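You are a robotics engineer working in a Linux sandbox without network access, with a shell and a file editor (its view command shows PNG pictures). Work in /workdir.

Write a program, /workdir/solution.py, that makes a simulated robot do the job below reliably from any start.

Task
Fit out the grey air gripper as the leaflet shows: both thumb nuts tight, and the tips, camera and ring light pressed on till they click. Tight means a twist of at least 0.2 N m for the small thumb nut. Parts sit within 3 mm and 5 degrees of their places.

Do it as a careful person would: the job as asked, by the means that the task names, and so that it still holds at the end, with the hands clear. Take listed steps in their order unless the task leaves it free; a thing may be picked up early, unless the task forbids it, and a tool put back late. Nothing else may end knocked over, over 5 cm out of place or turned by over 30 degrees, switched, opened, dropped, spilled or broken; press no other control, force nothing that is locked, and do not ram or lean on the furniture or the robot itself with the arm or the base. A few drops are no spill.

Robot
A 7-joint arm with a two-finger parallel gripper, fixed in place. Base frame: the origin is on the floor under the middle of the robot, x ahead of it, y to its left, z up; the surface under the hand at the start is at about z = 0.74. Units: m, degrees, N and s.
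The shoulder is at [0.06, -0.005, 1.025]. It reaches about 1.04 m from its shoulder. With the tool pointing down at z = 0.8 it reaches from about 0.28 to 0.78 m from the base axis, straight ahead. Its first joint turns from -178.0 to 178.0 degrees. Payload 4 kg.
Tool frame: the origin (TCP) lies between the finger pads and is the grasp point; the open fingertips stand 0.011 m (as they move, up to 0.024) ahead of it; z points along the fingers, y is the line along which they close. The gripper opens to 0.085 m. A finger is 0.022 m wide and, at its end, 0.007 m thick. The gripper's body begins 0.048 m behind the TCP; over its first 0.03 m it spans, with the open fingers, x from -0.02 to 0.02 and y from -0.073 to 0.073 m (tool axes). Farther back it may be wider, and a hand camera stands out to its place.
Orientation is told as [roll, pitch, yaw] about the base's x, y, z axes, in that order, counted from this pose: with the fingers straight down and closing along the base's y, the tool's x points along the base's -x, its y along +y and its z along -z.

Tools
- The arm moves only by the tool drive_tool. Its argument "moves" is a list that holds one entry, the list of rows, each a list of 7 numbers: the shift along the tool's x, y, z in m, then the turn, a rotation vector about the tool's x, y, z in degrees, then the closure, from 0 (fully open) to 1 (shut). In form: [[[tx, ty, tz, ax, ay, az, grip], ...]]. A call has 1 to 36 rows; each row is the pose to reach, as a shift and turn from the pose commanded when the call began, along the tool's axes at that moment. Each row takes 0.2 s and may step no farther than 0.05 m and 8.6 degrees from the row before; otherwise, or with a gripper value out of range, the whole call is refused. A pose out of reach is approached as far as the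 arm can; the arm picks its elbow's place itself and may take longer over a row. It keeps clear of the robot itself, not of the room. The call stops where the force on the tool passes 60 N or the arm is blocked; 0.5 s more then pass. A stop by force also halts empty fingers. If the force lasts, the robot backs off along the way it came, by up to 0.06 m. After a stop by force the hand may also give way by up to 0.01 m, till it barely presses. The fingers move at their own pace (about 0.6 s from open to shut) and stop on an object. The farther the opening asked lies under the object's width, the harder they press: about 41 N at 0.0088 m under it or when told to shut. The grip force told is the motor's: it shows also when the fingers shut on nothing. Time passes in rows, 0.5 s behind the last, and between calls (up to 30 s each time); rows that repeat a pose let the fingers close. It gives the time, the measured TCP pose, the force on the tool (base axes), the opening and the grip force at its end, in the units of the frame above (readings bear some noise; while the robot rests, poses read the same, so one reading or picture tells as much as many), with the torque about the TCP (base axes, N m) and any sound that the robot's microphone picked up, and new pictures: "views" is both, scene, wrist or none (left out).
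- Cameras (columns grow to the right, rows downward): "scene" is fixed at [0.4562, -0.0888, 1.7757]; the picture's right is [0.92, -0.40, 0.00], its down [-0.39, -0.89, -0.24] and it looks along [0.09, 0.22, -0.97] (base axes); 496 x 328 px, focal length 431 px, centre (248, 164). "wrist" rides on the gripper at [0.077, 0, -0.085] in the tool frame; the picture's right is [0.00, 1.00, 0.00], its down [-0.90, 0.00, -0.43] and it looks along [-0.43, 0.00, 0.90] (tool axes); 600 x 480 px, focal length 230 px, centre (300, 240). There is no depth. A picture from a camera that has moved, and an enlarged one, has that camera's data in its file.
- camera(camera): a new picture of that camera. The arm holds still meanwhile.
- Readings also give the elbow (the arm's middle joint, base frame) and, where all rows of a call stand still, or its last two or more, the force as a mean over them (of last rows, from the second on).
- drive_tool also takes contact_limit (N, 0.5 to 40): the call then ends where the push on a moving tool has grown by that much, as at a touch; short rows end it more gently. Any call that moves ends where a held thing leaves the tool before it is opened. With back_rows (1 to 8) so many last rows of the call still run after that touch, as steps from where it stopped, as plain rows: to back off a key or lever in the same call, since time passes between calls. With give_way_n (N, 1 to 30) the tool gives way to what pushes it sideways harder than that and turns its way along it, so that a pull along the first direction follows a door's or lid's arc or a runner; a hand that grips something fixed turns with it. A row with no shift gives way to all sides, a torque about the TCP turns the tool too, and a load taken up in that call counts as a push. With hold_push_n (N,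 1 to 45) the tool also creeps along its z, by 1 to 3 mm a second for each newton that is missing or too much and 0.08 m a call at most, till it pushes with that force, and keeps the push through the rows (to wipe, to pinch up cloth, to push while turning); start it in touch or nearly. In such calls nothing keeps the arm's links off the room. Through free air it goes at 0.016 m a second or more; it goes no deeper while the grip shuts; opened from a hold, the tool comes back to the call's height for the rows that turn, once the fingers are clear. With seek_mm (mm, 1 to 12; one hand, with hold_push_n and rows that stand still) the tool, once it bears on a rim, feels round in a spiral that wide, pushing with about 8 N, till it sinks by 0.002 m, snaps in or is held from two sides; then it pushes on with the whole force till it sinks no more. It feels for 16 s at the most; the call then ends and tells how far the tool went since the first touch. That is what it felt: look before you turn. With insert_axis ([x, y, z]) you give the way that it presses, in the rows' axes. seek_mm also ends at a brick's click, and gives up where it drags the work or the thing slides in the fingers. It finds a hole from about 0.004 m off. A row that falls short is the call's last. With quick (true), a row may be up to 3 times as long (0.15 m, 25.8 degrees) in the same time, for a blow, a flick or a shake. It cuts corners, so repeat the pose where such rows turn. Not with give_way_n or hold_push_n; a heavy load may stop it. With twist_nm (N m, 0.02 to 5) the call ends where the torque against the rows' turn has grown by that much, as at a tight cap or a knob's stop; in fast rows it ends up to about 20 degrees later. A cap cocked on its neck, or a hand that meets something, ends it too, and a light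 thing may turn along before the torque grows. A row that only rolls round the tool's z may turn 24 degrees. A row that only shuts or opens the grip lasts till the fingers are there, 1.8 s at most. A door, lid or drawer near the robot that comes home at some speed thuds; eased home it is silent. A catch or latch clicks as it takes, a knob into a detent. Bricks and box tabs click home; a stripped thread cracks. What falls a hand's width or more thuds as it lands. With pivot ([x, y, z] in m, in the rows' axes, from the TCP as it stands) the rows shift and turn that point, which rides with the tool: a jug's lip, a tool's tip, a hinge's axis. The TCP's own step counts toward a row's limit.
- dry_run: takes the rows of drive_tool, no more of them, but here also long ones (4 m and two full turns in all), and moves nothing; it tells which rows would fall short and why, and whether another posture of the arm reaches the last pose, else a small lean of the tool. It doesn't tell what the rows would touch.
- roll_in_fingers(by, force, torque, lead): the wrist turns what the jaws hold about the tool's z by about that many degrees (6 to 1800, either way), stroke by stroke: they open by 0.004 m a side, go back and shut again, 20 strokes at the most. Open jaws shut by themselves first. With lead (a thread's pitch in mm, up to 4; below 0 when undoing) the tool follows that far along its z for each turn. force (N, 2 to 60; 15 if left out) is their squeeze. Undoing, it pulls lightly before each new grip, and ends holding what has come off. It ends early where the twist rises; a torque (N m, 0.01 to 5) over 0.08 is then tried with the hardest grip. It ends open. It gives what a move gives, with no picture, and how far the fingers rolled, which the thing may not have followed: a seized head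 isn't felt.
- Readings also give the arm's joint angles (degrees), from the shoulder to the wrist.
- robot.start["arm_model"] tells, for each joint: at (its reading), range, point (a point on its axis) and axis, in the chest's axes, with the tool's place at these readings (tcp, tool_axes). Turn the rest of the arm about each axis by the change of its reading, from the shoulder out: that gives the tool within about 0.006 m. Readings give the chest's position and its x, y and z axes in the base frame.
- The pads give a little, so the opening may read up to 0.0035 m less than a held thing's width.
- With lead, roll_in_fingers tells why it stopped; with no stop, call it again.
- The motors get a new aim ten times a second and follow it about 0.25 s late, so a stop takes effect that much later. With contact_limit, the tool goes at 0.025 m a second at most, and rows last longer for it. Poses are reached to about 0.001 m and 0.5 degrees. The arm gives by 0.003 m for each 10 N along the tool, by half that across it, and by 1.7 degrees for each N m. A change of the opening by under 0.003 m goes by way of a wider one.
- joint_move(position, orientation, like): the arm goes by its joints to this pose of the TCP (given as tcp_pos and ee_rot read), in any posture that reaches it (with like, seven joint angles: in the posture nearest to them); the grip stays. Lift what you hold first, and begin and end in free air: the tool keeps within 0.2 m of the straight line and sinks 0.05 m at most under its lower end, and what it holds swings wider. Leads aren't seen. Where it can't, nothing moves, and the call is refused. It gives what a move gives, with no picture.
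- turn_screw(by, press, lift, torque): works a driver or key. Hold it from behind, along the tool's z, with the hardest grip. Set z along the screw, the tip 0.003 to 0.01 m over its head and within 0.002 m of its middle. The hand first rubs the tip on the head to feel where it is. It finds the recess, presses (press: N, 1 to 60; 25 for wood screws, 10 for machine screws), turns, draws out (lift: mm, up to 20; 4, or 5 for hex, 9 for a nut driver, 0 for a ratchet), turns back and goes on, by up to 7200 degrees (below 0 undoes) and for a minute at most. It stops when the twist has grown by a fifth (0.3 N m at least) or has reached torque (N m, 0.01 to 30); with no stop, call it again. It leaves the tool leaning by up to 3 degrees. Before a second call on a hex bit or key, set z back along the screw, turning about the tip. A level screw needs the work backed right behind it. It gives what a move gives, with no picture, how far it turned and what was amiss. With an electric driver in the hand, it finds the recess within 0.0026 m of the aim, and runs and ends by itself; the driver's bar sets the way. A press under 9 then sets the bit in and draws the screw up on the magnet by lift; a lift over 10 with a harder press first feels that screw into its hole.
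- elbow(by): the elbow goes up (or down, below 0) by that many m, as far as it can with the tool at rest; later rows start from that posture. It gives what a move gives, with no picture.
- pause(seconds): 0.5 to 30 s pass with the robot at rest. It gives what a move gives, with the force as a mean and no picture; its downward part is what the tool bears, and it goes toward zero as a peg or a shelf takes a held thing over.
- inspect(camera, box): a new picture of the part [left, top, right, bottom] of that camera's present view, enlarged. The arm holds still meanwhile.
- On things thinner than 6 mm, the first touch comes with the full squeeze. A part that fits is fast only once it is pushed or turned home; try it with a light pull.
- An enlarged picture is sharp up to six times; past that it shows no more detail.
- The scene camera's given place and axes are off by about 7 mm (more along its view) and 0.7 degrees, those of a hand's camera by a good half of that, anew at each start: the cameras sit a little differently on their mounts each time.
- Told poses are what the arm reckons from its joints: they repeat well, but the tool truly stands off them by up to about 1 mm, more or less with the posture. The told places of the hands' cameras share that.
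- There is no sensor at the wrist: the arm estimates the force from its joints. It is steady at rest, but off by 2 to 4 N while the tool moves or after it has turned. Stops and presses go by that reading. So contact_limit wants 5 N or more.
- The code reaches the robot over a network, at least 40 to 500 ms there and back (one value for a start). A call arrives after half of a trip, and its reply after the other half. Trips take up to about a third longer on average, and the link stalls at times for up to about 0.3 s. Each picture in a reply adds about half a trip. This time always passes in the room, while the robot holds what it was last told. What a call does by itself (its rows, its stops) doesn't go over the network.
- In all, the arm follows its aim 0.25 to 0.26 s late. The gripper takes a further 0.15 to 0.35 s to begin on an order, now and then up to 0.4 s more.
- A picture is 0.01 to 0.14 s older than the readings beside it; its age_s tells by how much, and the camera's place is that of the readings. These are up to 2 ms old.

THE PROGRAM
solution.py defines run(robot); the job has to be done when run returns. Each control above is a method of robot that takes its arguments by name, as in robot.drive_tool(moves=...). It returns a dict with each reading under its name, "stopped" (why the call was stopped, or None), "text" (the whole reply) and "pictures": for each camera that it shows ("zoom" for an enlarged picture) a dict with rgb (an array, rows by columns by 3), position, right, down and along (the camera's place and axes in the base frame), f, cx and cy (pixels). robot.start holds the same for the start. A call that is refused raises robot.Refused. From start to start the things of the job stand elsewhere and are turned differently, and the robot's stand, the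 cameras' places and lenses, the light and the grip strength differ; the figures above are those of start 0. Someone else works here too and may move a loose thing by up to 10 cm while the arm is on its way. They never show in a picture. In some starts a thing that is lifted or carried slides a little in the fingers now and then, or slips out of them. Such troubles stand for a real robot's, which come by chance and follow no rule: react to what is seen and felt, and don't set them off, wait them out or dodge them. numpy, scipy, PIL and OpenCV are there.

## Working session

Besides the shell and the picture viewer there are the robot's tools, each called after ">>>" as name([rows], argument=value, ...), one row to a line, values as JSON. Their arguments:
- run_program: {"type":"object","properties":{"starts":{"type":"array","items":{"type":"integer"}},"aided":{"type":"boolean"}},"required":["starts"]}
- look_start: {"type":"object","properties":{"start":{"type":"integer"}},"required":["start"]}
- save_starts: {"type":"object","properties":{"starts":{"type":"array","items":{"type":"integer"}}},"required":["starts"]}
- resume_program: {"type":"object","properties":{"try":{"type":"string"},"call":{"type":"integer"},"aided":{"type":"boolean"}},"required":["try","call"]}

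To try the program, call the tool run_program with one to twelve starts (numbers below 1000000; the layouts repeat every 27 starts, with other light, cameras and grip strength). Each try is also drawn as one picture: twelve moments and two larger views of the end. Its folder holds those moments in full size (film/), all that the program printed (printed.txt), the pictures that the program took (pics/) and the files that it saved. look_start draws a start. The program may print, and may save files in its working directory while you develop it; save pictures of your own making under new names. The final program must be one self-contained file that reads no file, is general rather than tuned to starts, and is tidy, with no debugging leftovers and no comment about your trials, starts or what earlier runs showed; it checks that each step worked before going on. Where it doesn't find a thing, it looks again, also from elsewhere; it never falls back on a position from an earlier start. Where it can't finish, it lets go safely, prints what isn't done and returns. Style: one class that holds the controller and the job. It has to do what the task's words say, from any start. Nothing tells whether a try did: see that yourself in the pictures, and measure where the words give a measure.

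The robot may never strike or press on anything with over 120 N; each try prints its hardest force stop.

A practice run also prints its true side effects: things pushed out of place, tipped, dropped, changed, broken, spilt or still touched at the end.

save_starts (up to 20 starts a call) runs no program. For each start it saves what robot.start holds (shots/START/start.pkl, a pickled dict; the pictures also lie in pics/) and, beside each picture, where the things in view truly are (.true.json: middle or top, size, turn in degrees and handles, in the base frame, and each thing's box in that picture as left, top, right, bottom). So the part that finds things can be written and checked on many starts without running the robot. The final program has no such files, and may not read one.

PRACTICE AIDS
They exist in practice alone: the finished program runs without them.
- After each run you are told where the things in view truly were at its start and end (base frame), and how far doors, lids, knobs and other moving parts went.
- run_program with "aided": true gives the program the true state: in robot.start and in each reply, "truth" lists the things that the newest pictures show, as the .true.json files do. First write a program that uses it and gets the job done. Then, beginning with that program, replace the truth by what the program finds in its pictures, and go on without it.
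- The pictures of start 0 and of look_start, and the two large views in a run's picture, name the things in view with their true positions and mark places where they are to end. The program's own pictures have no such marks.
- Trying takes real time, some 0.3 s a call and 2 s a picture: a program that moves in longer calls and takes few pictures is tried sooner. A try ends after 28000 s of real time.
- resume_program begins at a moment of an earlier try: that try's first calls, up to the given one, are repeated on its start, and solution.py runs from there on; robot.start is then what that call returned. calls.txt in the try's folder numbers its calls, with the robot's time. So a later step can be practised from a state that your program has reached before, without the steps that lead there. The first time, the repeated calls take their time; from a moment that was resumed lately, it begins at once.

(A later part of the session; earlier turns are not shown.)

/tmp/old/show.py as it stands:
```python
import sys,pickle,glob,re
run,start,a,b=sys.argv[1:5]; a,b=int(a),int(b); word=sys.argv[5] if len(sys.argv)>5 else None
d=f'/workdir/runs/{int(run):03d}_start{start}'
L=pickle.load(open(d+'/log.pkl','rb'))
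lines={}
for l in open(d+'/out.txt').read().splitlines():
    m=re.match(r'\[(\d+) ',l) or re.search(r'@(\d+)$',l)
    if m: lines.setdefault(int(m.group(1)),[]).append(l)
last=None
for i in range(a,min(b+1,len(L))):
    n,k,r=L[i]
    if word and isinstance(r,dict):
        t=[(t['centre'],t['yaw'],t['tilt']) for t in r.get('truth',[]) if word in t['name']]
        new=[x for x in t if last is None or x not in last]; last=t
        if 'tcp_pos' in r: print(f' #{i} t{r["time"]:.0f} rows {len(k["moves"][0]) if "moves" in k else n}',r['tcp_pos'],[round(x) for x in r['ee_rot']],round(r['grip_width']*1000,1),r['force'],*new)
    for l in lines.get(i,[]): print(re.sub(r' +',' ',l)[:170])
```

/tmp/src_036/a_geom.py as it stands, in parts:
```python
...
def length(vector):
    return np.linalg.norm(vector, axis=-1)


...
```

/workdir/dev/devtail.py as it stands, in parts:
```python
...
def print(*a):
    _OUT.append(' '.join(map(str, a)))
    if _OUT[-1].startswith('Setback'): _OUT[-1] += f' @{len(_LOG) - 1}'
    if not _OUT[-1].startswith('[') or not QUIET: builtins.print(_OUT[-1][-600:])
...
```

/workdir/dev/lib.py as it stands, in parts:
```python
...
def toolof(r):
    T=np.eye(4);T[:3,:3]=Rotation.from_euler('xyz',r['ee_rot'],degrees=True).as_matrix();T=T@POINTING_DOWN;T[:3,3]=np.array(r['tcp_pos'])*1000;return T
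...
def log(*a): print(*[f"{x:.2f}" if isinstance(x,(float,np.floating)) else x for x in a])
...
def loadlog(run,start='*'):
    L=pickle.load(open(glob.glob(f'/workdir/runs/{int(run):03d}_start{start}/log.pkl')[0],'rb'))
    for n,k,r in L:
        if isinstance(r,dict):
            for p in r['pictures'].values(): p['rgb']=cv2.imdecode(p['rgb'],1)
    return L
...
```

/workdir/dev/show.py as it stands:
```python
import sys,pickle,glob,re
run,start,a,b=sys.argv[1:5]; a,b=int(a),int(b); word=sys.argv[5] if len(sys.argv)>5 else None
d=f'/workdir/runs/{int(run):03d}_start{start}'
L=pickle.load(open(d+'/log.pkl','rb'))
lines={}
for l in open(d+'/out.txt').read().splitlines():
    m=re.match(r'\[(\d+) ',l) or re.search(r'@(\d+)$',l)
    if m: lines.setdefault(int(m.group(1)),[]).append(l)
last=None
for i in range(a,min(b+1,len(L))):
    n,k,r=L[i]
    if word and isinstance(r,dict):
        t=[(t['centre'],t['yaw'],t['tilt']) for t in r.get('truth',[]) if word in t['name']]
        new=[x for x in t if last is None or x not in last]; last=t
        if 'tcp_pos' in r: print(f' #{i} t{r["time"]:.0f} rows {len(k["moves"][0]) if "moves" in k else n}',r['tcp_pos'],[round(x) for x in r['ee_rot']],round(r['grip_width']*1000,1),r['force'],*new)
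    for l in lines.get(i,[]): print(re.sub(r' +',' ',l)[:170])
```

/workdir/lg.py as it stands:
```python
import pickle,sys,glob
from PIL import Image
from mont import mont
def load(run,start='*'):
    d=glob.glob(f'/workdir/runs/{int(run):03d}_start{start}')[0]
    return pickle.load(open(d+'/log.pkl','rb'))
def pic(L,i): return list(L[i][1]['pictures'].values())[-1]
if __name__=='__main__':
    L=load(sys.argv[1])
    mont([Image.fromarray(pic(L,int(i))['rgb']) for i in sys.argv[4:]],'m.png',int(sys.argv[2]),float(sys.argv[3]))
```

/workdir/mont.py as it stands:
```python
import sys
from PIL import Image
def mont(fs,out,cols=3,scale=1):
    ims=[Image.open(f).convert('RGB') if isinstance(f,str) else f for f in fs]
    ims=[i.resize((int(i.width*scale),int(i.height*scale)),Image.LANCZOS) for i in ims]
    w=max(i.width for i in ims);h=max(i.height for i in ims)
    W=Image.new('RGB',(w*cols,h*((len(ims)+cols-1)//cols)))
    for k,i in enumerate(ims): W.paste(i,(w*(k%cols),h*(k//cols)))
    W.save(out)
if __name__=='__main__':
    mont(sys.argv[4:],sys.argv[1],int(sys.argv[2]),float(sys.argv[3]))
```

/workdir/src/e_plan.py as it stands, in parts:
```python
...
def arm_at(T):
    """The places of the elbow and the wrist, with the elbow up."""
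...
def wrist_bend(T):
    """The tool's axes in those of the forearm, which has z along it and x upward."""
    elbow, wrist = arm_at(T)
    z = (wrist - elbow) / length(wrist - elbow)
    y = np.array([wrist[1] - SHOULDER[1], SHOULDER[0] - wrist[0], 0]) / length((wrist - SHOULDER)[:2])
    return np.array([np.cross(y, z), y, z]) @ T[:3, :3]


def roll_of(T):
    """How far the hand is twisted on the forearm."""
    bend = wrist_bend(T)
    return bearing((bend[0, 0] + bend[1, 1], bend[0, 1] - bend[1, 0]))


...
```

>>> run_program(starts=[54,55,56,57,58,59,60,61,62,63,64,65])

```text
start 54: the program ran to its end; ended at 803 s after 335 calls; force stops 0; side effects: none; picture: runs/036_start54/film.png
truly, at the start (base frame, m): gripper finger middle [0.683, 0.259, 0.773], turned -82.0 degrees; gripper finger middle [0.566, 0.021, 0.773], turned 177.0 degrees; small thumb nut middle [0.564, 0.263, 0.747], turned -162.0 degrees; rubber tip middle [0.714, -0.039, 0.753], turned -61.0 degrees; small thumb nut middle [0.54, 0.188, 0.747], turned -49.0 degrees; rubber tip middle [0.619, -0.194, 0.753], turned 126.0 degrees; small camera middle [0.447, 0.341, 0.767], turned 51.0 degrees; ring light middle [0.679, -0.21, 0.746], turned 17.0 degrees
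truly, at the end (base frame, m): gripper finger middle [0.65, 0.003, 0.868], turned -89.0 degrees; gripper finger middle [0.65, 0.098, 0.868], turned 90.0 degrees; small thumb nut middle [0.65, -0.016, 0.85], turned 40.0 degrees; rubber tip middle [0.65, 0.028, 0.903], turned -65.0 degrees; small thumb nut middle [0.65, 0.116, 0.85], turned -67.0 degrees; rubber tip middle [0.65, 0.072, 0.903], turned 122.0 degrees; small camera middle [0.588, 0.05, 0.823], turned 90.0 degrees; ring light middle [0.588, 0.05, 0.842], turned 16.0 degrees; leaflet middle [0.936, 0.077, 0.873], turned -76.0 degrees
Setback: the thumb nut slipped @124
Setback: the thumb nut does not bear on its seat @174
The air gripper is fitted out.

start 55: the program ran to its end; ended at 632 s after 219 calls; force stops 0; side effects: none; picture: runs/036_start55/film.png
truly, at the start (base frame, m): gripper finger middle [0.431, 0.318, 0.773], turned -54.0 degrees; gripper finger middle [0.429, 0.071, 0.773], turned 169.0 degrees; small thumb nut middle [0.768, 0.326, 0.747], turned 119.0 degrees; rubber tip middle [0.492, 0.131, 0.753], turned 46.0 degrees; small thumb nut middle [0.519, 0.207, 0.747], turned 151.0 degrees; rubber tip middle [0.457, -0.073, 0.753], turned 42.0 degrees; small camera middle [0.581, 0.472, 0.767], turned -59.0 degrees; ring light middle [0.62, -0.006, 0.746], turned 12.0 degrees
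truly, at the end (base frame, m): gripper finger middle [0.6, 0.053, 0.868], turned -90.0 degrees; gripper finger middle [0.6, 0.148, 0.868], turned 90.0 degrees; small thumb nut middle [0.6, 0.034, 0.85], turned 144.0 degrees; rubber tip middle [0.6, 0.122, 0.903], turned 45.0 degrees; small thumb nut middle [0.6, 0.166, 0.85], turned 125.0 degrees; rubber tip middle [0.6, 0.079, 0.903], turned 42.0 degrees; small camera middle [0.538, 0.1, 0.823], turned -90.0 degrees; ring light middle [0.538, 0.1, 0.842], turned 71.0 degrees; leaflet middle [0.855, 0.054, 0.873], turned -75.0 degrees
The air gripper is fitted out.

start 56: the program ran to its end; ended at 589 s after 264 calls; force stops 0; side effects: none; picture: runs/036_start56/film.png
truly, at the start (base frame, m): gripper finger middle [0.69, 0.369, 0.773], turned -33.0 degrees; gripper finger middle [0.595, -0.076, 0.773], turned -153.0 degrees; small thumb nut middle [0.729, -0.033, 0.747], turned 59.0 degrees; rubber tip middle [0.529, 0.235, 0.753], turned 132.0 degrees; small thumb nut middle [0.501, 0.122, 0.747], turned 85.0 degrees; rubber tip middle [0.546, 0.076, 0.753], turned -88.0 degrees; small camera middle [0.394, 0.166, 0.767], turned -142.0 degrees; ring light middle [0.585, -0.154, 0.746], turned -174.0 degrees
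truly, at the end (base frame, m): gripper finger middle [0.65, 0.098, 0.868], turned 91.0 degrees; gripper finger middle [0.65, 0.002, 0.868], turned -90.0 degrees; small thumb nut middle [0.65, -0.016, 0.85], turned 65.0 degrees; rubber tip middle [0.65, 0.028, 0.903], turned 132.0 degrees; small thumb nut middle [0.65, 0.116, 0.85], turned 61.0 degrees; rubber tip middle [0.651, 0.072, 0.903], turned -86.0 degrees; small camera middle [0.588, 0.05, 0.823], turned -90.0 degrees; ring light middle [0.588, 0.05, 0.842], turned -173.0 degrees; leaflet middle [0.885, 0.085, 0.873], turned -96.0 degrees
The air gripper is fitted out.

start 57: the program ran to its end; ended at 613 s after 270 calls; force stops 0; side effects: none; picture: runs/036_start57/film.png
truly, at the start (base frame, m): gripper finger middle [0.569, 0.287, 0.773], turned -144.0 degrees; gripper finger middle [0.499, -0.153, 0.773], turned -76.0 degrees; small thumb nut middle [0.714, 0.067, 0.747], turned -29.0 degrees; rubber tip middle [0.382, 0.002, 0.753], turned 30.0 degrees; small thumb nut middle [0.534, -0.018, 0.747], turned 110.0 degrees; rubber tip middle [0.673, -0.168, 0.753], turned 152.0 degrees; small camera middle [0.498, 0.198, 0.767], turned -115.0 degrees; ring light middle [0.405, -0.11, 0.746], turned 78.0 degrees
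truly, at the end (base frame, m): gripper finger middle [0.6, -0.052, 0.868], turned 90.0 degrees; gripper finger middle [0.6, -0.148, 0.868], turned -89.0 degrees; small thumb nut middle [0.6, -0.166, 0.85], turned -135.0 degrees; rubber tip middle [0.6, -0.078, 0.903], turned 16.0 degrees; small thumb nut middle [0.6, -0.034, 0.85], turned 70.0 degrees; rubber tip middle [0.6, -0.122, 0.903], turned 150.0 degrees; small camera middle [0.538, -0.1, 0.823], turned -90.0 degrees; ring light middle [0.538, -0.1, 0.842], turned 78.0 degrees
Setback: the thumb nut slipped @112
Setback: the fingers missed the camera @211
The air gripper is fitted out.

start 58: the program ran to its end; ended at 779 s after 347 calls; force stops 0; side effects: none; picture: runs/036_start58/film.png
truly, at the start (base frame, m): gripper finger middle [0.53, 0.374, 0.773], turned 120.0 degrees; gripper finger middle [0.501, 0.148, 0.773], turned 161.0 degrees; small thumb nut middle [0.703, 0.195, 0.747], turned -110.0 degrees; rubber tip middle [0.747, 0.415, 0.753], turned 81.0 degrees; small thumb nut middle [0.597, -0.199, 0.747], turned 10.0 degrees; rubber tip middle [0.443, 0.066, 0.753], turned 53.0 degrees; small camera middle [0.527, 0.039, 0.767], turned -155.0 degrees; ring light middle [0.67, 0.027, 0.746], turned 122.0 degrees
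truly, at the end (base frame, m): gripper finger middle [0.6, 0.149, 0.868], turned 90.0 degrees; gripper finger middle [0.6, 0.052, 0.868], turned -90.0 degrees; small thumb nut middle [0.6, 0.166, 0.85], turned -131.0 degrees; rubber tip middle [0.6, 0.078, 0.903], turned 84.0 degrees; small thumb nut middle [0.6, 0.034, 0.85], turned 24.0 degrees; rubber tip middle [0.6, 0.123, 0.904], turned 54.0 degrees; small camera middle [0.538, 0.1, 0.823], turned -180.0 degrees; ring light middle [0.538, 0.1, 0.842], turned 122.0 degrees; leaflet middle [0.853, 0.053, 0.873], turned -85.0 degrees
Setback: the rubber tip slipped @208
Setback: the rubber tip slipped @225
Setback: the fingers missed the camera @299
The air gripper is fitted out.

start 59: the program ran to its end; ended at 659 s after 310 calls; force stops 0; side effects: none; picture: runs/036_start59/film.png
truly, at the start (base frame, m): gripper finger middle [0.789, 0.313, 0.773], turned -4.0 degrees; gripper finger middle [0.643, -0.355, 0.773], turned -38.0 degrees; small thumb nut middle [0.548, 0.061, 0.747], turned -173.0 degrees; rubber tip middle [0.595, 0.289, 0.753], turned 89.0 degrees; small thumb nut middle [0.557, -0.061, 0.747], turned 152.0 degrees; rubber tip middle [0.653, -0.119, 0.753], turned 30.0 degrees; small camera middle [0.631, -0.038, 0.767], turned 67.0 degrees; ring light middle [0.769, -0.171, 0.746], turned -105.0 degrees
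truly, at the end (base frame, m): gripper finger middle [0.7, -0.047, 0.868], turned -90.0 degrees; gripper finger middle [0.7, 0.049, 0.868], turned 90.0 degrees; small thumb nut middle [0.7, 0.066, 0.85], turned 166.0 degrees; rubber tip middle [0.7, 0.023, 0.903], turned 89.0 degrees; small thumb nut middle [0.7, -0.066, 0.85], turned 132.0 degrees; rubber tip middle [0.7, -0.021, 0.903], turned 29.0 degrees; small camera middle [0.638, 0.0, 0.823], turned -180.0 degrees; ring light middle [0.638, 0.0, 0.842], turned -105.0 degrees; leaflet middle [0.979, -0.085, 0.873], turned -80.0 degrees
The air gripper is fitted out.

start 60: the program ran to its end; ended at 565 s after 226 calls; force stops 0; side effects: ag camera is still touched; picture: runs/036_start60/film.png
truly, at the start (base frame, m): gripper finger middle [0.48, 0.201, 0.773], turned 118.0 degrees; gripper finger middle [0.731, -0.151, 0.773], turned -71.0 degrees; small thumb nut middle [0.675, 0.4, 0.747], turned -97.0 degrees; rubber tip middle [0.737, 0.31, 0.753], turned 93.0 degrees; small thumb nut middle [0.549, -0.053, 0.747], turned 165.0 degrees; rubber tip middle [0.553, 0.052, 0.753], turned -179.0 degrees; small camera middle [0.652, 0.153, 0.767], turned -131.0 degrees; ring light middle [0.578, -0.246, 0.746], turned 20.0 degrees
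truly, at the end (base frame, m): gripper finger middle [0.6, 0.148, 0.868], turned 89.0 degrees; gripper finger middle [0.6, 0.053, 0.868], turned -90.0 degrees; small thumb nut middle [0.6, 0.166, 0.85], turned -75.0 degrees; rubber tip middle [0.599, 0.122, 0.903], turned 92.0 degrees; small thumb nut middle [0.6, 0.034, 0.85], turned 146.0 degrees; rubber tip middle [0.601, 0.079, 0.903], turned -164.0 degrees; small camera middle [0.617, 0.231, 0.911], turned -125.0 degrees; ring light middle [0.578, -0.246, 0.746], turned 20.0 degrees; leaflet middle [0.92, 0.046, 0.873], turned -85.0 degrees
Setback: the arm fell short of a pose @205
Setback: the arm fell short of a pose @208
Setback: the arm fell short of a pose @211
Setback: the arm fell short of a pose @214
Setback: the arm fell short of a pose @217
Setback: the arm fell short of a pose @220
Setback: the arm fell short of a pose @223
Setback: the arm fell short of a pose @226
Not done: camera, ring light

start 61: the program ran to its end; ended at 676 s after 308 calls; force stops 0; side effects: none; picture: runs/036_start61/film.png
truly, at the start (base frame, m): gripper finger middle [0.746, 0.137, 0.773], turned -147.0 degrees; gripper finger middle [0.815, -0.181, 0.773], turned -69.0 degrees; small thumb nut middle [0.558, -0.073, 0.747], turned -39.0 degrees; rubber tip middle [0.445, -0.048, 0.753], turned -22.0 degrees; small thumb nut middle [0.574, 0.139, 0.747], turned -6.0 degrees; rubber tip middle [0.549, -0.017, 0.753], turned -33.0 degrees; small camera middle [0.574, 0.229, 0.767], turned -101.0 degrees; ring light middle [0.671, -0.12, 0.746], turned -54.0 degrees
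truly, at the end (base frame, m): gripper finger middle [0.65, -0.048, 0.868], turned -90.0 degrees; gripper finger middle [0.65, 0.049, 0.868], turned 90.0 degrees; small thumb nut middle [0.65, -0.066, 0.85], turned -26.0 degrees; rubber tip middle [0.65, 0.023, 0.903], turned -23.0 degrees; small thumb nut middle [0.65, 0.066, 0.85], turned -24.0 degrees; rubber tip middle [0.65, -0.022, 0.903], turned -34.0 degrees; small camera middle [0.588, 0.0, 0.823], turned -90.0 degrees; ring light middle [0.588, 0.0, 0.842], turned -11.0 degrees; leaflet middle [0.966, 0.012, 0.873], turned -89.0 degrees
Setback: the fingers missed the thumb nut @71
The air gripper is fitted out.

start 62: the program ran to its end; ended at 693 s after 291 calls; force stops 0; side effects: none; picture: runs/036_start62/film.png
truly, at the start (base frame, m): gripper finger middle [0.534, 0.185, 0.773], turned -44.0 degrees; gripper finger middle [0.765, 0.216, 0.773], turned -54.0 degrees; small thumb nut middle [0.663, 0.108, 0.747], turned 56.0 degrees; rubber tip middle [0.457, 0.28, 0.753], turned 42.0 degrees; small thumb nut middle [0.639, 0.273, 0.747], turned -155.0 degrees; rubber tip middle [0.667, -0.005, 0.753], turned 81.0 degrees; small camera middle [0.543, 0.294, 0.767], turned 172.0 degrees; ring light middle [0.567, 0.102, 0.746], turned -134.0 degrees
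truly, at the end (base frame, m): gripper finger middle [0.7, 0.152, 0.868], turned -90.0 degrees; gripper finger middle [0.7, 0.248, 0.868], turned 90.0 degrees; small thumb nut middle [0.7, 0.134, 0.85], turned 51.0 degrees; rubber tip middle [0.7, 0.222, 0.903], turned 44.0 degrees; small thumb nut middle [0.7, 0.266, 0.85], turned 178.0 degrees; rubber tip middle [0.7, 0.178, 0.903], turned 110.0 degrees; small camera middle [0.638, 0.2, 0.823], turned 90.0 degrees; ring light middle [0.638, 0.2, 0.842], turned -133.0 degrees; leaflet middle [0.98, 0.061, 0.873], turned -102.0 degrees
The air gripper is fitted out.

start 63: the program ran to its end; ended at 757 s after 340 calls; force stops 0; side effects: none; picture: runs/036_start63/film.png
truly, at the start (base frame, m): gripper finger middle [0.612, 0.321, 0.773], turned 11.0 degrees; gripper finger middle [0.597, -0.222, 0.773], turned -61.0 degrees; small thumb nut middle [0.515, 0.037, 0.747], turned 45.0 degrees; rubber tip middle [0.63, 0.276, 0.753], turned 40.0 degrees; small thumb nut middle [0.513, 0.154, 0.747], turned -27.0 degrees; rubber tip middle [0.539, -0.011, 0.753], turned -171.0 degrees; small camera middle [0.58, 0.125, 0.767], turned -168.0 degrees; ring light middle [0.477, -0.292, 0.746], turned -16.0 degrees
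truly, at the end (base frame, m): gripper finger middle [0.65, 0.098, 0.868], turned 90.0 degrees; gripper finger middle [0.65, 0.002, 0.868], turned -90.0 degrees; small thumb nut middle [0.65, -0.016, 0.85], turned 21.0 degrees; rubber tip middle [0.65, 0.072, 0.903], turned -61.0 degrees; small thumb nut middle [0.65, 0.116, 0.85], turned -50.0 degrees; rubber tip middle [0.65, 0.028, 0.903], turned -158.0 degrees; small camera middle [0.588, 0.05, 0.823], turned -180.0 degrees; ring light middle [0.588, 0.05, 0.842], turned -36.0 degrees; leaflet middle [0.875, 0.084, 0.873], turned -74.0 degrees
Setback: the finger slipped @28
Setback: the finger slipped @62
Setback: the finger slipped @65
Setback: the rubber tip slipped @240
Setback: the ring light slipped @311
The air gripper is fitted out.

start 64: the program ran to its end; ended at 683 s after 280 calls; force stops 0; side effects: none; picture: runs/036_start64/film.png
truly, at the start (base frame, m): gripper finger middle [0.593, 0.041, 0.773], turned -11.0 degrees; gripper finger middle [0.674, -0.024, 0.773], turned 105.0 degrees; small thumb nut middle [0.75, 0.294, 0.747], turned -66.0 degrees; rubber tip middle [0.655, 0.224, 0.753], turned -74.0 degrees; small thumb nut middle [0.629, 0.148, 0.747], turned 31.0 degrees; rubber tip middle [0.776, -0.209, 0.753], turned -103.0 degrees; small camera middle [0.535, 0.187, 0.767], turned -62.0 degrees; ring light middle [0.469, -0.09, 0.746], turned -46.0 degrees
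truly, at the end (base frame, m): gripper finger middle [0.7, 0.052, 0.868], turned -91.0 degrees; gripper finger middle [0.7, 0.148, 0.868], turned 89.0 degrees; small thumb nut middle [0.7, 0.034, 0.85], turned -89.0 degrees; rubber tip middle [0.7, 0.122, 0.903], turned -74.0 degrees; small thumb nut middle [0.7, 0.166, 0.85], turned 4.0 degrees; rubber tip middle [0.7, 0.078, 0.903], turned -90.0 degrees; small camera middle [0.638, 0.1, 0.823], turned 0.0 degrees; ring light middle [0.638, 0.1, 0.842], turned -45.0 degrees; leaflet middle [0.967, -0.024, 0.873], turned -106.0 degrees
Setback: the camera slipped @229
The air gripper is fitted out.

start 65: the program ran to its end; ended at 791 s after 334 calls; force stops 0; side effects: none; picture: runs/036_start65/film.png
truly, at the start (base frame, m): gripper finger middle [0.665, -0.255, 0.773], turned -67.0 degrees; gripper finger middle [0.54, -0.336, 0.773], turned -48.0 degrees; small thumb nut middle [0.561, 0.061, 0.747], turned -178.0 degrees; rubber tip middle [0.542, -0.115, 0.753], turned -123.0 degrees; small thumb nut middle [0.566, -0.483, 0.747], turned 141.0 degrees; rubber tip middle [0.481, -0.29, 0.753], turned 127.0 degrees; small camera middle [0.663, -0.095, 0.767], turned 50.0 degrees; ring light middle [0.364, -0.181, 0.746], turned 79.0 degrees
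truly, at the end (base frame, m): gripper finger middle [0.6, -0.248, 0.868], turned -91.0 degrees; gripper finger middle [0.6, -0.152, 0.868], turned 90.0 degrees; small thumb nut middle [0.6, -0.266, 0.85], turned -53.0 degrees; rubber tip middle [0.601, -0.178, 0.903], turned -138.0 degrees; small thumb nut middle [0.6, -0.134, 0.85], turned 119.0 degrees; rubber tip middle [0.6, -0.223, 0.903], turned 126.0 degrees; small camera middle [0.538, -0.2, 0.823], turned -180.0 degrees; ring light middle [0.538, -0.2, 0.842], turned 64.0 degrees; leaflet middle [0.871, -0.312, 0.873], turned -73.0 degrees
Setback: the thumb nut slipped @65
The air gripper is fitted out.
```

```bash
cd /workdir/dev && python show.py 36 60 194 212 zzz | cut -c1-220; python - <<'E'
from lib import *
L=loadlog(36,60)
for i in (200,203,204,205,208):
    r=L[i][2]
    if 'elbow' in r: print(i,r['joint angles'],length(1000*np.array(r['elbow'])-arm_at(toolof(r))[0]).round(),wrist_bend(toolof(r))[:,2],round(roll_of(toolof(r))))
E
echo; python show.py 36 54 122 176 | grep -E "pick|part|rival|held|lower|Setb|stray" | cut -c1-150; python show.py 36 63 59 68 zzz | cut -c1-150; cat ../runs/036_*/out.txt | grep -c elbow
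```

```text
[194 525s] seated [-0.13 -0.01 0. ] 0.00 0.76
[194 525s] pick camera [652.04 153.3 740. ] cost 4.63 w 20 lean 7.00 roll -23.64 room 6.00 [0. 0. 3.] [0. 0. 3.] REGRASP
 #195 t532 rows 8 [0.6529, 0.152, 0.9584] [0, -7, 172] 22.8 [0.0, 0.2, -1.0]
 #196 t534 rows 5 [0.6544, 0.1534, 0.8474] [0, -7, 171] 22.8 [-0.4, -0.5, -1.7]
[198 534s] part [652.16 153.79 740. ] [ 0. 0. 50.] 0.87 (0.93, 0.75)
[198 534s] rival [652.16 153.79 740. ] [ 0. 0. 49.99] 0.87
 #199 t536 rows 1 [0.6543, 0.1535, 0.8472] [0, -7, 171] 29.6 [-0.1, 0.5, -1.1]
 #200 t539 rows 7 [0.6544, 0.1542, 0.808] [0, -7, 170] 29.6 [0.3, 0.4, 0.6]
 #201 t540 rows 2 [0.6539, 0.1528, 0.8049] [0, -7, 170] 29.6 [0.0, -0.7, 0.1]
 #202 t541 rows 1 [0.6539, 0.1528, 0.805] [0, -7, 170] 19.6 [-0.4, -1.0, 0.3]
[202 541s] grip 19.60 [-0.52 -0.59 -0.18] [-0.4, -1.0, 0.3]
 #203 t543 rows 7 [0.6546, 0.1535, 0.8386] [0, -7, 170] 19.6 [0.0, -0.7, -1.6]
 #204 t544 rows elbow [0.6546, 0.1536, 0.8387] [0, -7, 170] 19.6 [0.3, -1.2, -0.1]
[204 544s] ! ['out of reach, approached as far as the arm can: row 1']
[204 544s] elbow [37.2, 75.1, 84.8, 54.3, 106.1, -101.6, -173.0] [36.1, 70.6, 73.4, 54.3, 116.0, -95.7, -175.2] 0.14 1.30 175.02
 #205 t546 rows 14 [0.653, 0.1527, 0.9307] [0, -7, 170] 19.6 [0.7, -0.5, 0.0]
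[205 546s] ! ['out of reach, approached as far as the arm can: row 7 (row 7: joint 6, 7 at its end (1 is at the shoulder); short by 0.016 m and 0.0 degrees']
Setback: the arm fell short of a pose @205
 #206 t547 rows 1 [0.6535, 0.1522, 0.9304] [0, -7, 170] 19.6 [0.0, -0.8, 0.4]
 #207 t548 rows elbow [0.6535, 0.1523, 0.9304] [0, -7, 170] 19.6 [0.7, -1.4, -0.1]
[207 548s] ! ['out of reach, approached as far as the arm can: row 1']
[207 548s] elbow [34.5, 74.3, 103.9, 46.5, 92.8, -117.6, -175.3] [34.6, 73.8, 102.4, 46.6, 94.3, -116.8, -175.3] 0.10 1.00 204.22
 #208 t549 rows 7 [0.6524, 0.1519, 0.9413] [0, -7, 170] 19.6 [0.1, -0.8, 0.3]
[208 549s] ! ['out of reach, approached as far as the arm can: row 1 (row 1: joint 6, 7 at its end (1 is at the shoulder); short by 0.009 m and 0.0 degrees']
Setback: the arm fell short of a pose @208
 #209 t550 rows 1 [0.6524, 0.1521, 0.9411] [0, -7, 170] 19.6 [-0.4, -1.2, -0.1]
 #210 t551 rows elbow [0.6524, 0.152, 0.9411] [0, -7, 170] 19.6 [0.0, -1.3, -0.6]
[210 551s] ! ['out of reach, approached as far as the arm can: row 1']
[210 551s] elbow [34.4, 72.8, 102.4, 45.9, 94.7, -117.4, -175.5] [34.4, 72.8, 102.4, 45.9, 94.7, -117.4, -175.5] 0.10 0.90 200.86
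 #211 t551 rows 7 [0.6509, 0.1508, 0.951] [0, -7, 171] 19.6 [-0.1, -0.9, -1.7]
[211 551s] ! ['out of reach, approached as far as the arm can: row 1 (row 1: joint 6, 7 at its end (1 is at the shoulder); short by 0.011 m and 0.0 degrees']
Setback: the arm fell short of a pose @211
 #212 t552 rows 1 [0.6508, 0.1511, 0.951] [0, -7, 171] 19.6 [1.2, -0.7, -1.6]
200 [37.9, 77.6, 84.5, 56.3, 104.5, -99.2, -171.7] 210.0 [-0.95 -0.04  0.3 ] -25
203 [37.2, 75.1, 84.8, 54.3, 106.1, -101.6, -173.0] 202.0 [-0.97 -0.05  0.23] -25
204 [36.1, 70.6, 73.4, 54.3, 116.0, -95.7, -175.2] 175.0 [-0.97 -0.05  0.23] -25
205 [34.7, 74.3, 104.0, 46.8, 92.8, -117.5, -175.0] 208.0 [-1.   -0.05  0.03] -25
208 [34.4, 72.8, 102.4, 45.8, 94.7, -117.4, -175.6] 200.0 [-1.   -0.05  0.  ] -26

[123 329s] ! ['heard: thud', 'stopped in row 10: the held thing left the tool; the commanded pose is now the measured one']
Setback: the thumb nut slipped @124
[130 337s] pick thumb nut [545.82 248.76 740. ] cost 0.22 w 26 lean 0.00 roll 19.17 room 6.00 [0. 0. 3.] [0. 0. 3.] direct
[135 344s] part [546.39 251.02 740. ] [ 0. 0. -1.26] 0.88 (0.93, 0.88)
[135 344s] rival [544.97 249.64 754.9 ] [ -1.98 179.99 0. ] 0.89
[142 360s] held [ 1.97 -0.47 0.39] [-0. -0.43 0. ] 0.83
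[144 364s] lower [0.28 0.37 6.35] [-0.4, 0.2, 1.1] True 0
[147 368s] held [-0.29 0.01 0.11] [-0. 0.04 0. ] 0.80
[149 372s] lower [0.03 0.03 6.08] [-0.8, 0.3, 0.4] True 0
[152 375s] held [-0.02 0.01 0.15] [ 0. -0.11 0. ] 0.82
[154 379s] lower [-0.42 -0.06 6.18] [-0.9, 0.3, 0.9] True 0
[157 382s] held [-0.08 -0. 0.13] [ 0. -0.01 -0. ] 0.82
[159 387s] lower [-0.17 -0.33 6.12] [0.4, -0.7, 0.6] True 0
[162 390s] held [-0.04 0. 0.13] [-0. 0.04 0. ] 0.82
[164 394s] lower [0.62 0.08 6.03] [-0.4, 0.0, 0.4] True 0
[167 397s] held [ 0.02 -0. 0.14] [-0. -0.04 -0. ] 0.82
[169 401s] lower [-0.66 -0.27 6.08] [-1.1, -0.4, 0.3] True 0
[172 404s] held [-0.02 0. 0.14] [ 0. -0. -0.] 0.82
[174 409s] lower [ 0.24 0.12 -6.7 ] [-3.0, 0.5, 1.7] False 0
Setback: the thumb nut does not bear on its seat @174
 #59 t108 rows 2 [0.584, -0.1999, 0.7884] [0, 0, 119] 26.0 [-1.1, 0.0, -1.2]
 #60 t109 rows 1 [0.5841, -0.1997, 0.7884] [0, 0, 119] 16.0 [-1.2, -1.8, -0.3]
[60 109s] grip 16.00 [ 0.13 -0.04 0.19] [-1.2, -1.8, -0.3]
 #61 t111 rows 8 [0.5845, -0.1983, 0.8216] [0, 0, 119] 5.6 [-0.8, -0.7, -1.9]
 #62 t112 rows 3 [0.5844, -0.1984, 0.8215] [0, 0, 119] 5.6 [-0.9, 0.0, -1.4]
Setback: the finger slipped @62
 #63 t113 rows 1 [0.5844, -0.1984, 0.8215] [0, 0, 119] 5.6 [-1.1, -0.3, -1.0]
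 #64 t115 rows 7 [0.5895, -0.2061, 0.9126] [1, 0, 123] 0.0 [-0.3, -0.3, -2.0]
[64 115s] ! ['stopped in row 7: the held thing left the tool; the commanded pose is now the measured one']
 #65 t116 rows 3 [0.5894, -0.2055, 0.9127] [0, 0, 123] 0.0 [-0.4, 0.3, -1.5]
Setback: the finger slipped @65
 #66 t117 rows 1 [0.5893, -0.2056, 0.9127] [0, 0, 123] 0.0 [-0.1, -0.4, -1.4]
 #67 t118 rows 1 [0.5892, -0.2041, 0.9126] [0, 0, 123] 6.0 [-0.6, -0.5, -1.0]
 #68 t120 rows 7 [0.5893, -0.2052, 0.9911] [0, 0, 123] 6.0 [-1.4, 0.5, -2.4]
25
```

```bash
cd /workdir/dev && export OMP_NUM_THREADS=1 OPENBLAS_NUM_THREADS=1 && python - <<'E'
from lib import *
L=pickle.load(open('/workdir/runs/036_start60/log.pkl','rb'))
I=[i for i in range(len(L)) if isinstance(L[i][2],dict) and 'elbow' in L[i][2]]
k=next(n for n,i in enumerate(I) if L[i][2]['joint angles'][5]<0)
for i in I[k-8:k+3]:
    r=L[i][2]; print(i,L[i][0],r['tcp_pos'],np.round(r['ee_rot']),r['joint angles'],length(1000*np.array(r['elbow'])-arm_at(toolof(r))[0]).round(),wrist_bend(toolof(r))[:,2],round(roll_of(toolof(r))))
for d in sorted(glob.glob('/workdir/runs/036_*')):
    L=pickle.load(open(d+'/log.pkl','rb')); J=np.array([r['joint angles'] for n,k,r in L[2:] if isinstance(r,dict) and 'elbow' in r])
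    print(d[-2:],J.min(0).round(),J.max(0).round())
E
grep -h elbow ../runs/036_*/out.txt | awk '{print $(NF-2),$(NF-1),$NF}' | tr '\n' '|'
```

```text
128 roll_in_fingers [0.6006, 0.1656, 0.8727] [ -0.   0. -63.] [-8.3, 55.0, -54.6, 73.6, 44.2, 73.0, 70.2] 166.0 [-0.88  0.    0.47] 100
129 drive_tool [0.6003, 0.1657, 0.8889] [ -0.   0. -63.] [-8.2, 53.9, -55.0, 72.4, 43.3, 74.8, 71.0] 163.0 [-0.9  -0.    0.44] 100
130 elbow [0.6003, 0.1658, 0.8887] [ -0.   0. -63.] [9.2, 43.4, -14.6, 73.3, 11.0, 64.7, 92.1] 45.0 [-0.9   0.    0.44] 100
131 drive_tool [0.6, 0.1674, 0.9425] [  -0.   -0. -146.] [18.9, 39.4, 3.6, 68.6, -2.6, 72.2, 18.7] 2.0 [-0.95 -0.    0.31] 17
132 drive_tool [0.5998, 0.167, 0.9027] [   0.   -0. -146.] [20.0, 41.3, 5.1, 72.8, -3.4, 66.1, 19.8] 8.0 [-0.91  0.01  0.41] 17
133 drive_tool [0.5998, 0.167, 0.9029] [   0.   -0. -146.] [20.0, 41.3, 5.1, 72.8, -3.4, 66.1, 19.8] 8.0 [-0.91  0.01  0.41] 17
136 drive_tool [0.5998, 0.167, 0.9029] [   0.   -0. -146.] [20.0, 41.3, 5.1, 72.8, -3.4, 66.1, 19.8] 8.0 [-0.91  0.01  0.41] 17
137 drive_tool [0.5286, 0.0332, 0.962] [   0.   38. -141.] [-48.7, 20.8, -42.9, 119.1, -36.2, 23.7, 80.3] 88.0 [-0.29 -0.49  0.82] 42
138 drive_tool [0.5297, 0.0346, 0.8469] [   0.   38. -141.] [-49.2, 42.8, -49.4, 126.3, -34.7, -2.4, 89.2] 174.0 [ 0.06 -0.49  0.87] 48
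141 drive_tool [0.5299, 0.0338, 0.7698] [   0.   37. -141.] [-48.8, 58.5, -50.0, 127.2, -31.1, -16.0, 94.4] 222.0 [ 0.25 -0.48  0.84] 51
142 drive_tool [0.5414, 0.0419, 0.7664] [   1.   38. -141.] [-46.8, 59.6, -49.9, 126.0, -30.9, -17.4, 93.9] 224.0 [ 0.27 -0.47  0.84] 49
54 [ -58.   19.  -68.   25.  -52.   31. -152.] [ 47.  75.  53. 111.  57.  98. 136.]
55 [ -28.   14.  -72.   24.  -41.   22. -105.] [ 69.  77.  56. 115.  58.  94. 128.]
56 [ -16.   15.  -59.   26.  -63.   23. -139.] [ 68.  72.  59. 123.  50.  93. 128.]
57 [ -61.   13.  -62.   24.  -30.   25. -152.] [ 34.  73.  40. 124.  57. 105. 111.]
58 [ -35.   12.  -76.   23.  -47.   18. -115.] [ 80.  76.  54. 118.  62. 100. 127.]
59 [ -46.   30.  -63.   24.  -39.   34. -137.] [ 34.  71.  47. 106.  55.  98. 128.]
60 [ -49.   21.  -71.   25.  -36. -118. -176.] [ 44.  78. 104. 128. 159.  97. 128.]
61 [ -46.   20.  -72.   25.  -46.   20. -148.] [ 34.  70.  53. 117.  64. 104. 128.]
62 [ -19.   23.  -49.   24.  -40.   30. -130.] [ 48.  68.  50. 109.  42. 106. 130.]
63 [ -27.   26.  -66.   24.  -41.   36. -141.] [ 94.  80.  65. 104.  56. 107. 127.]
64 [ -41.   29.  -56.   25.  -32.   34. -121.] [ 27.  74.  45. 111.  48. 100. 128.]
65 [ -74.   19.  -70.   26.  -48.   23. -142.] [ 60.  87.  68. 125.  73. 107. 128.]
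1.10 2.70 46.17|0.28 2.70 50.20|0.67 3.20 27.67|0.49 2.20 43.24|0.51 1.80 64.21|0.24 2.10 47.48|0.22 2.20 58.20|0.41 3.10 1.95|0.22 2.20 44.74|0.54 5.00 24.23|0.14 1.30 175.02|0.10 1.00 204.22|0.10 0.90 200.86|0.00 0.90 198.66|0.20 0.90 203.20|0.00 1.00 209.06|0.00 0.90 210.40|0.00 0.80 213.98|0.45 2.20 73.51|0.32 2.20 64.51|0.20 2.20 44.84|0.24 2.50 37.22|0.92 2.60 57.87|0.41 3.40 13.08|0.22 2.00 73.18|
```

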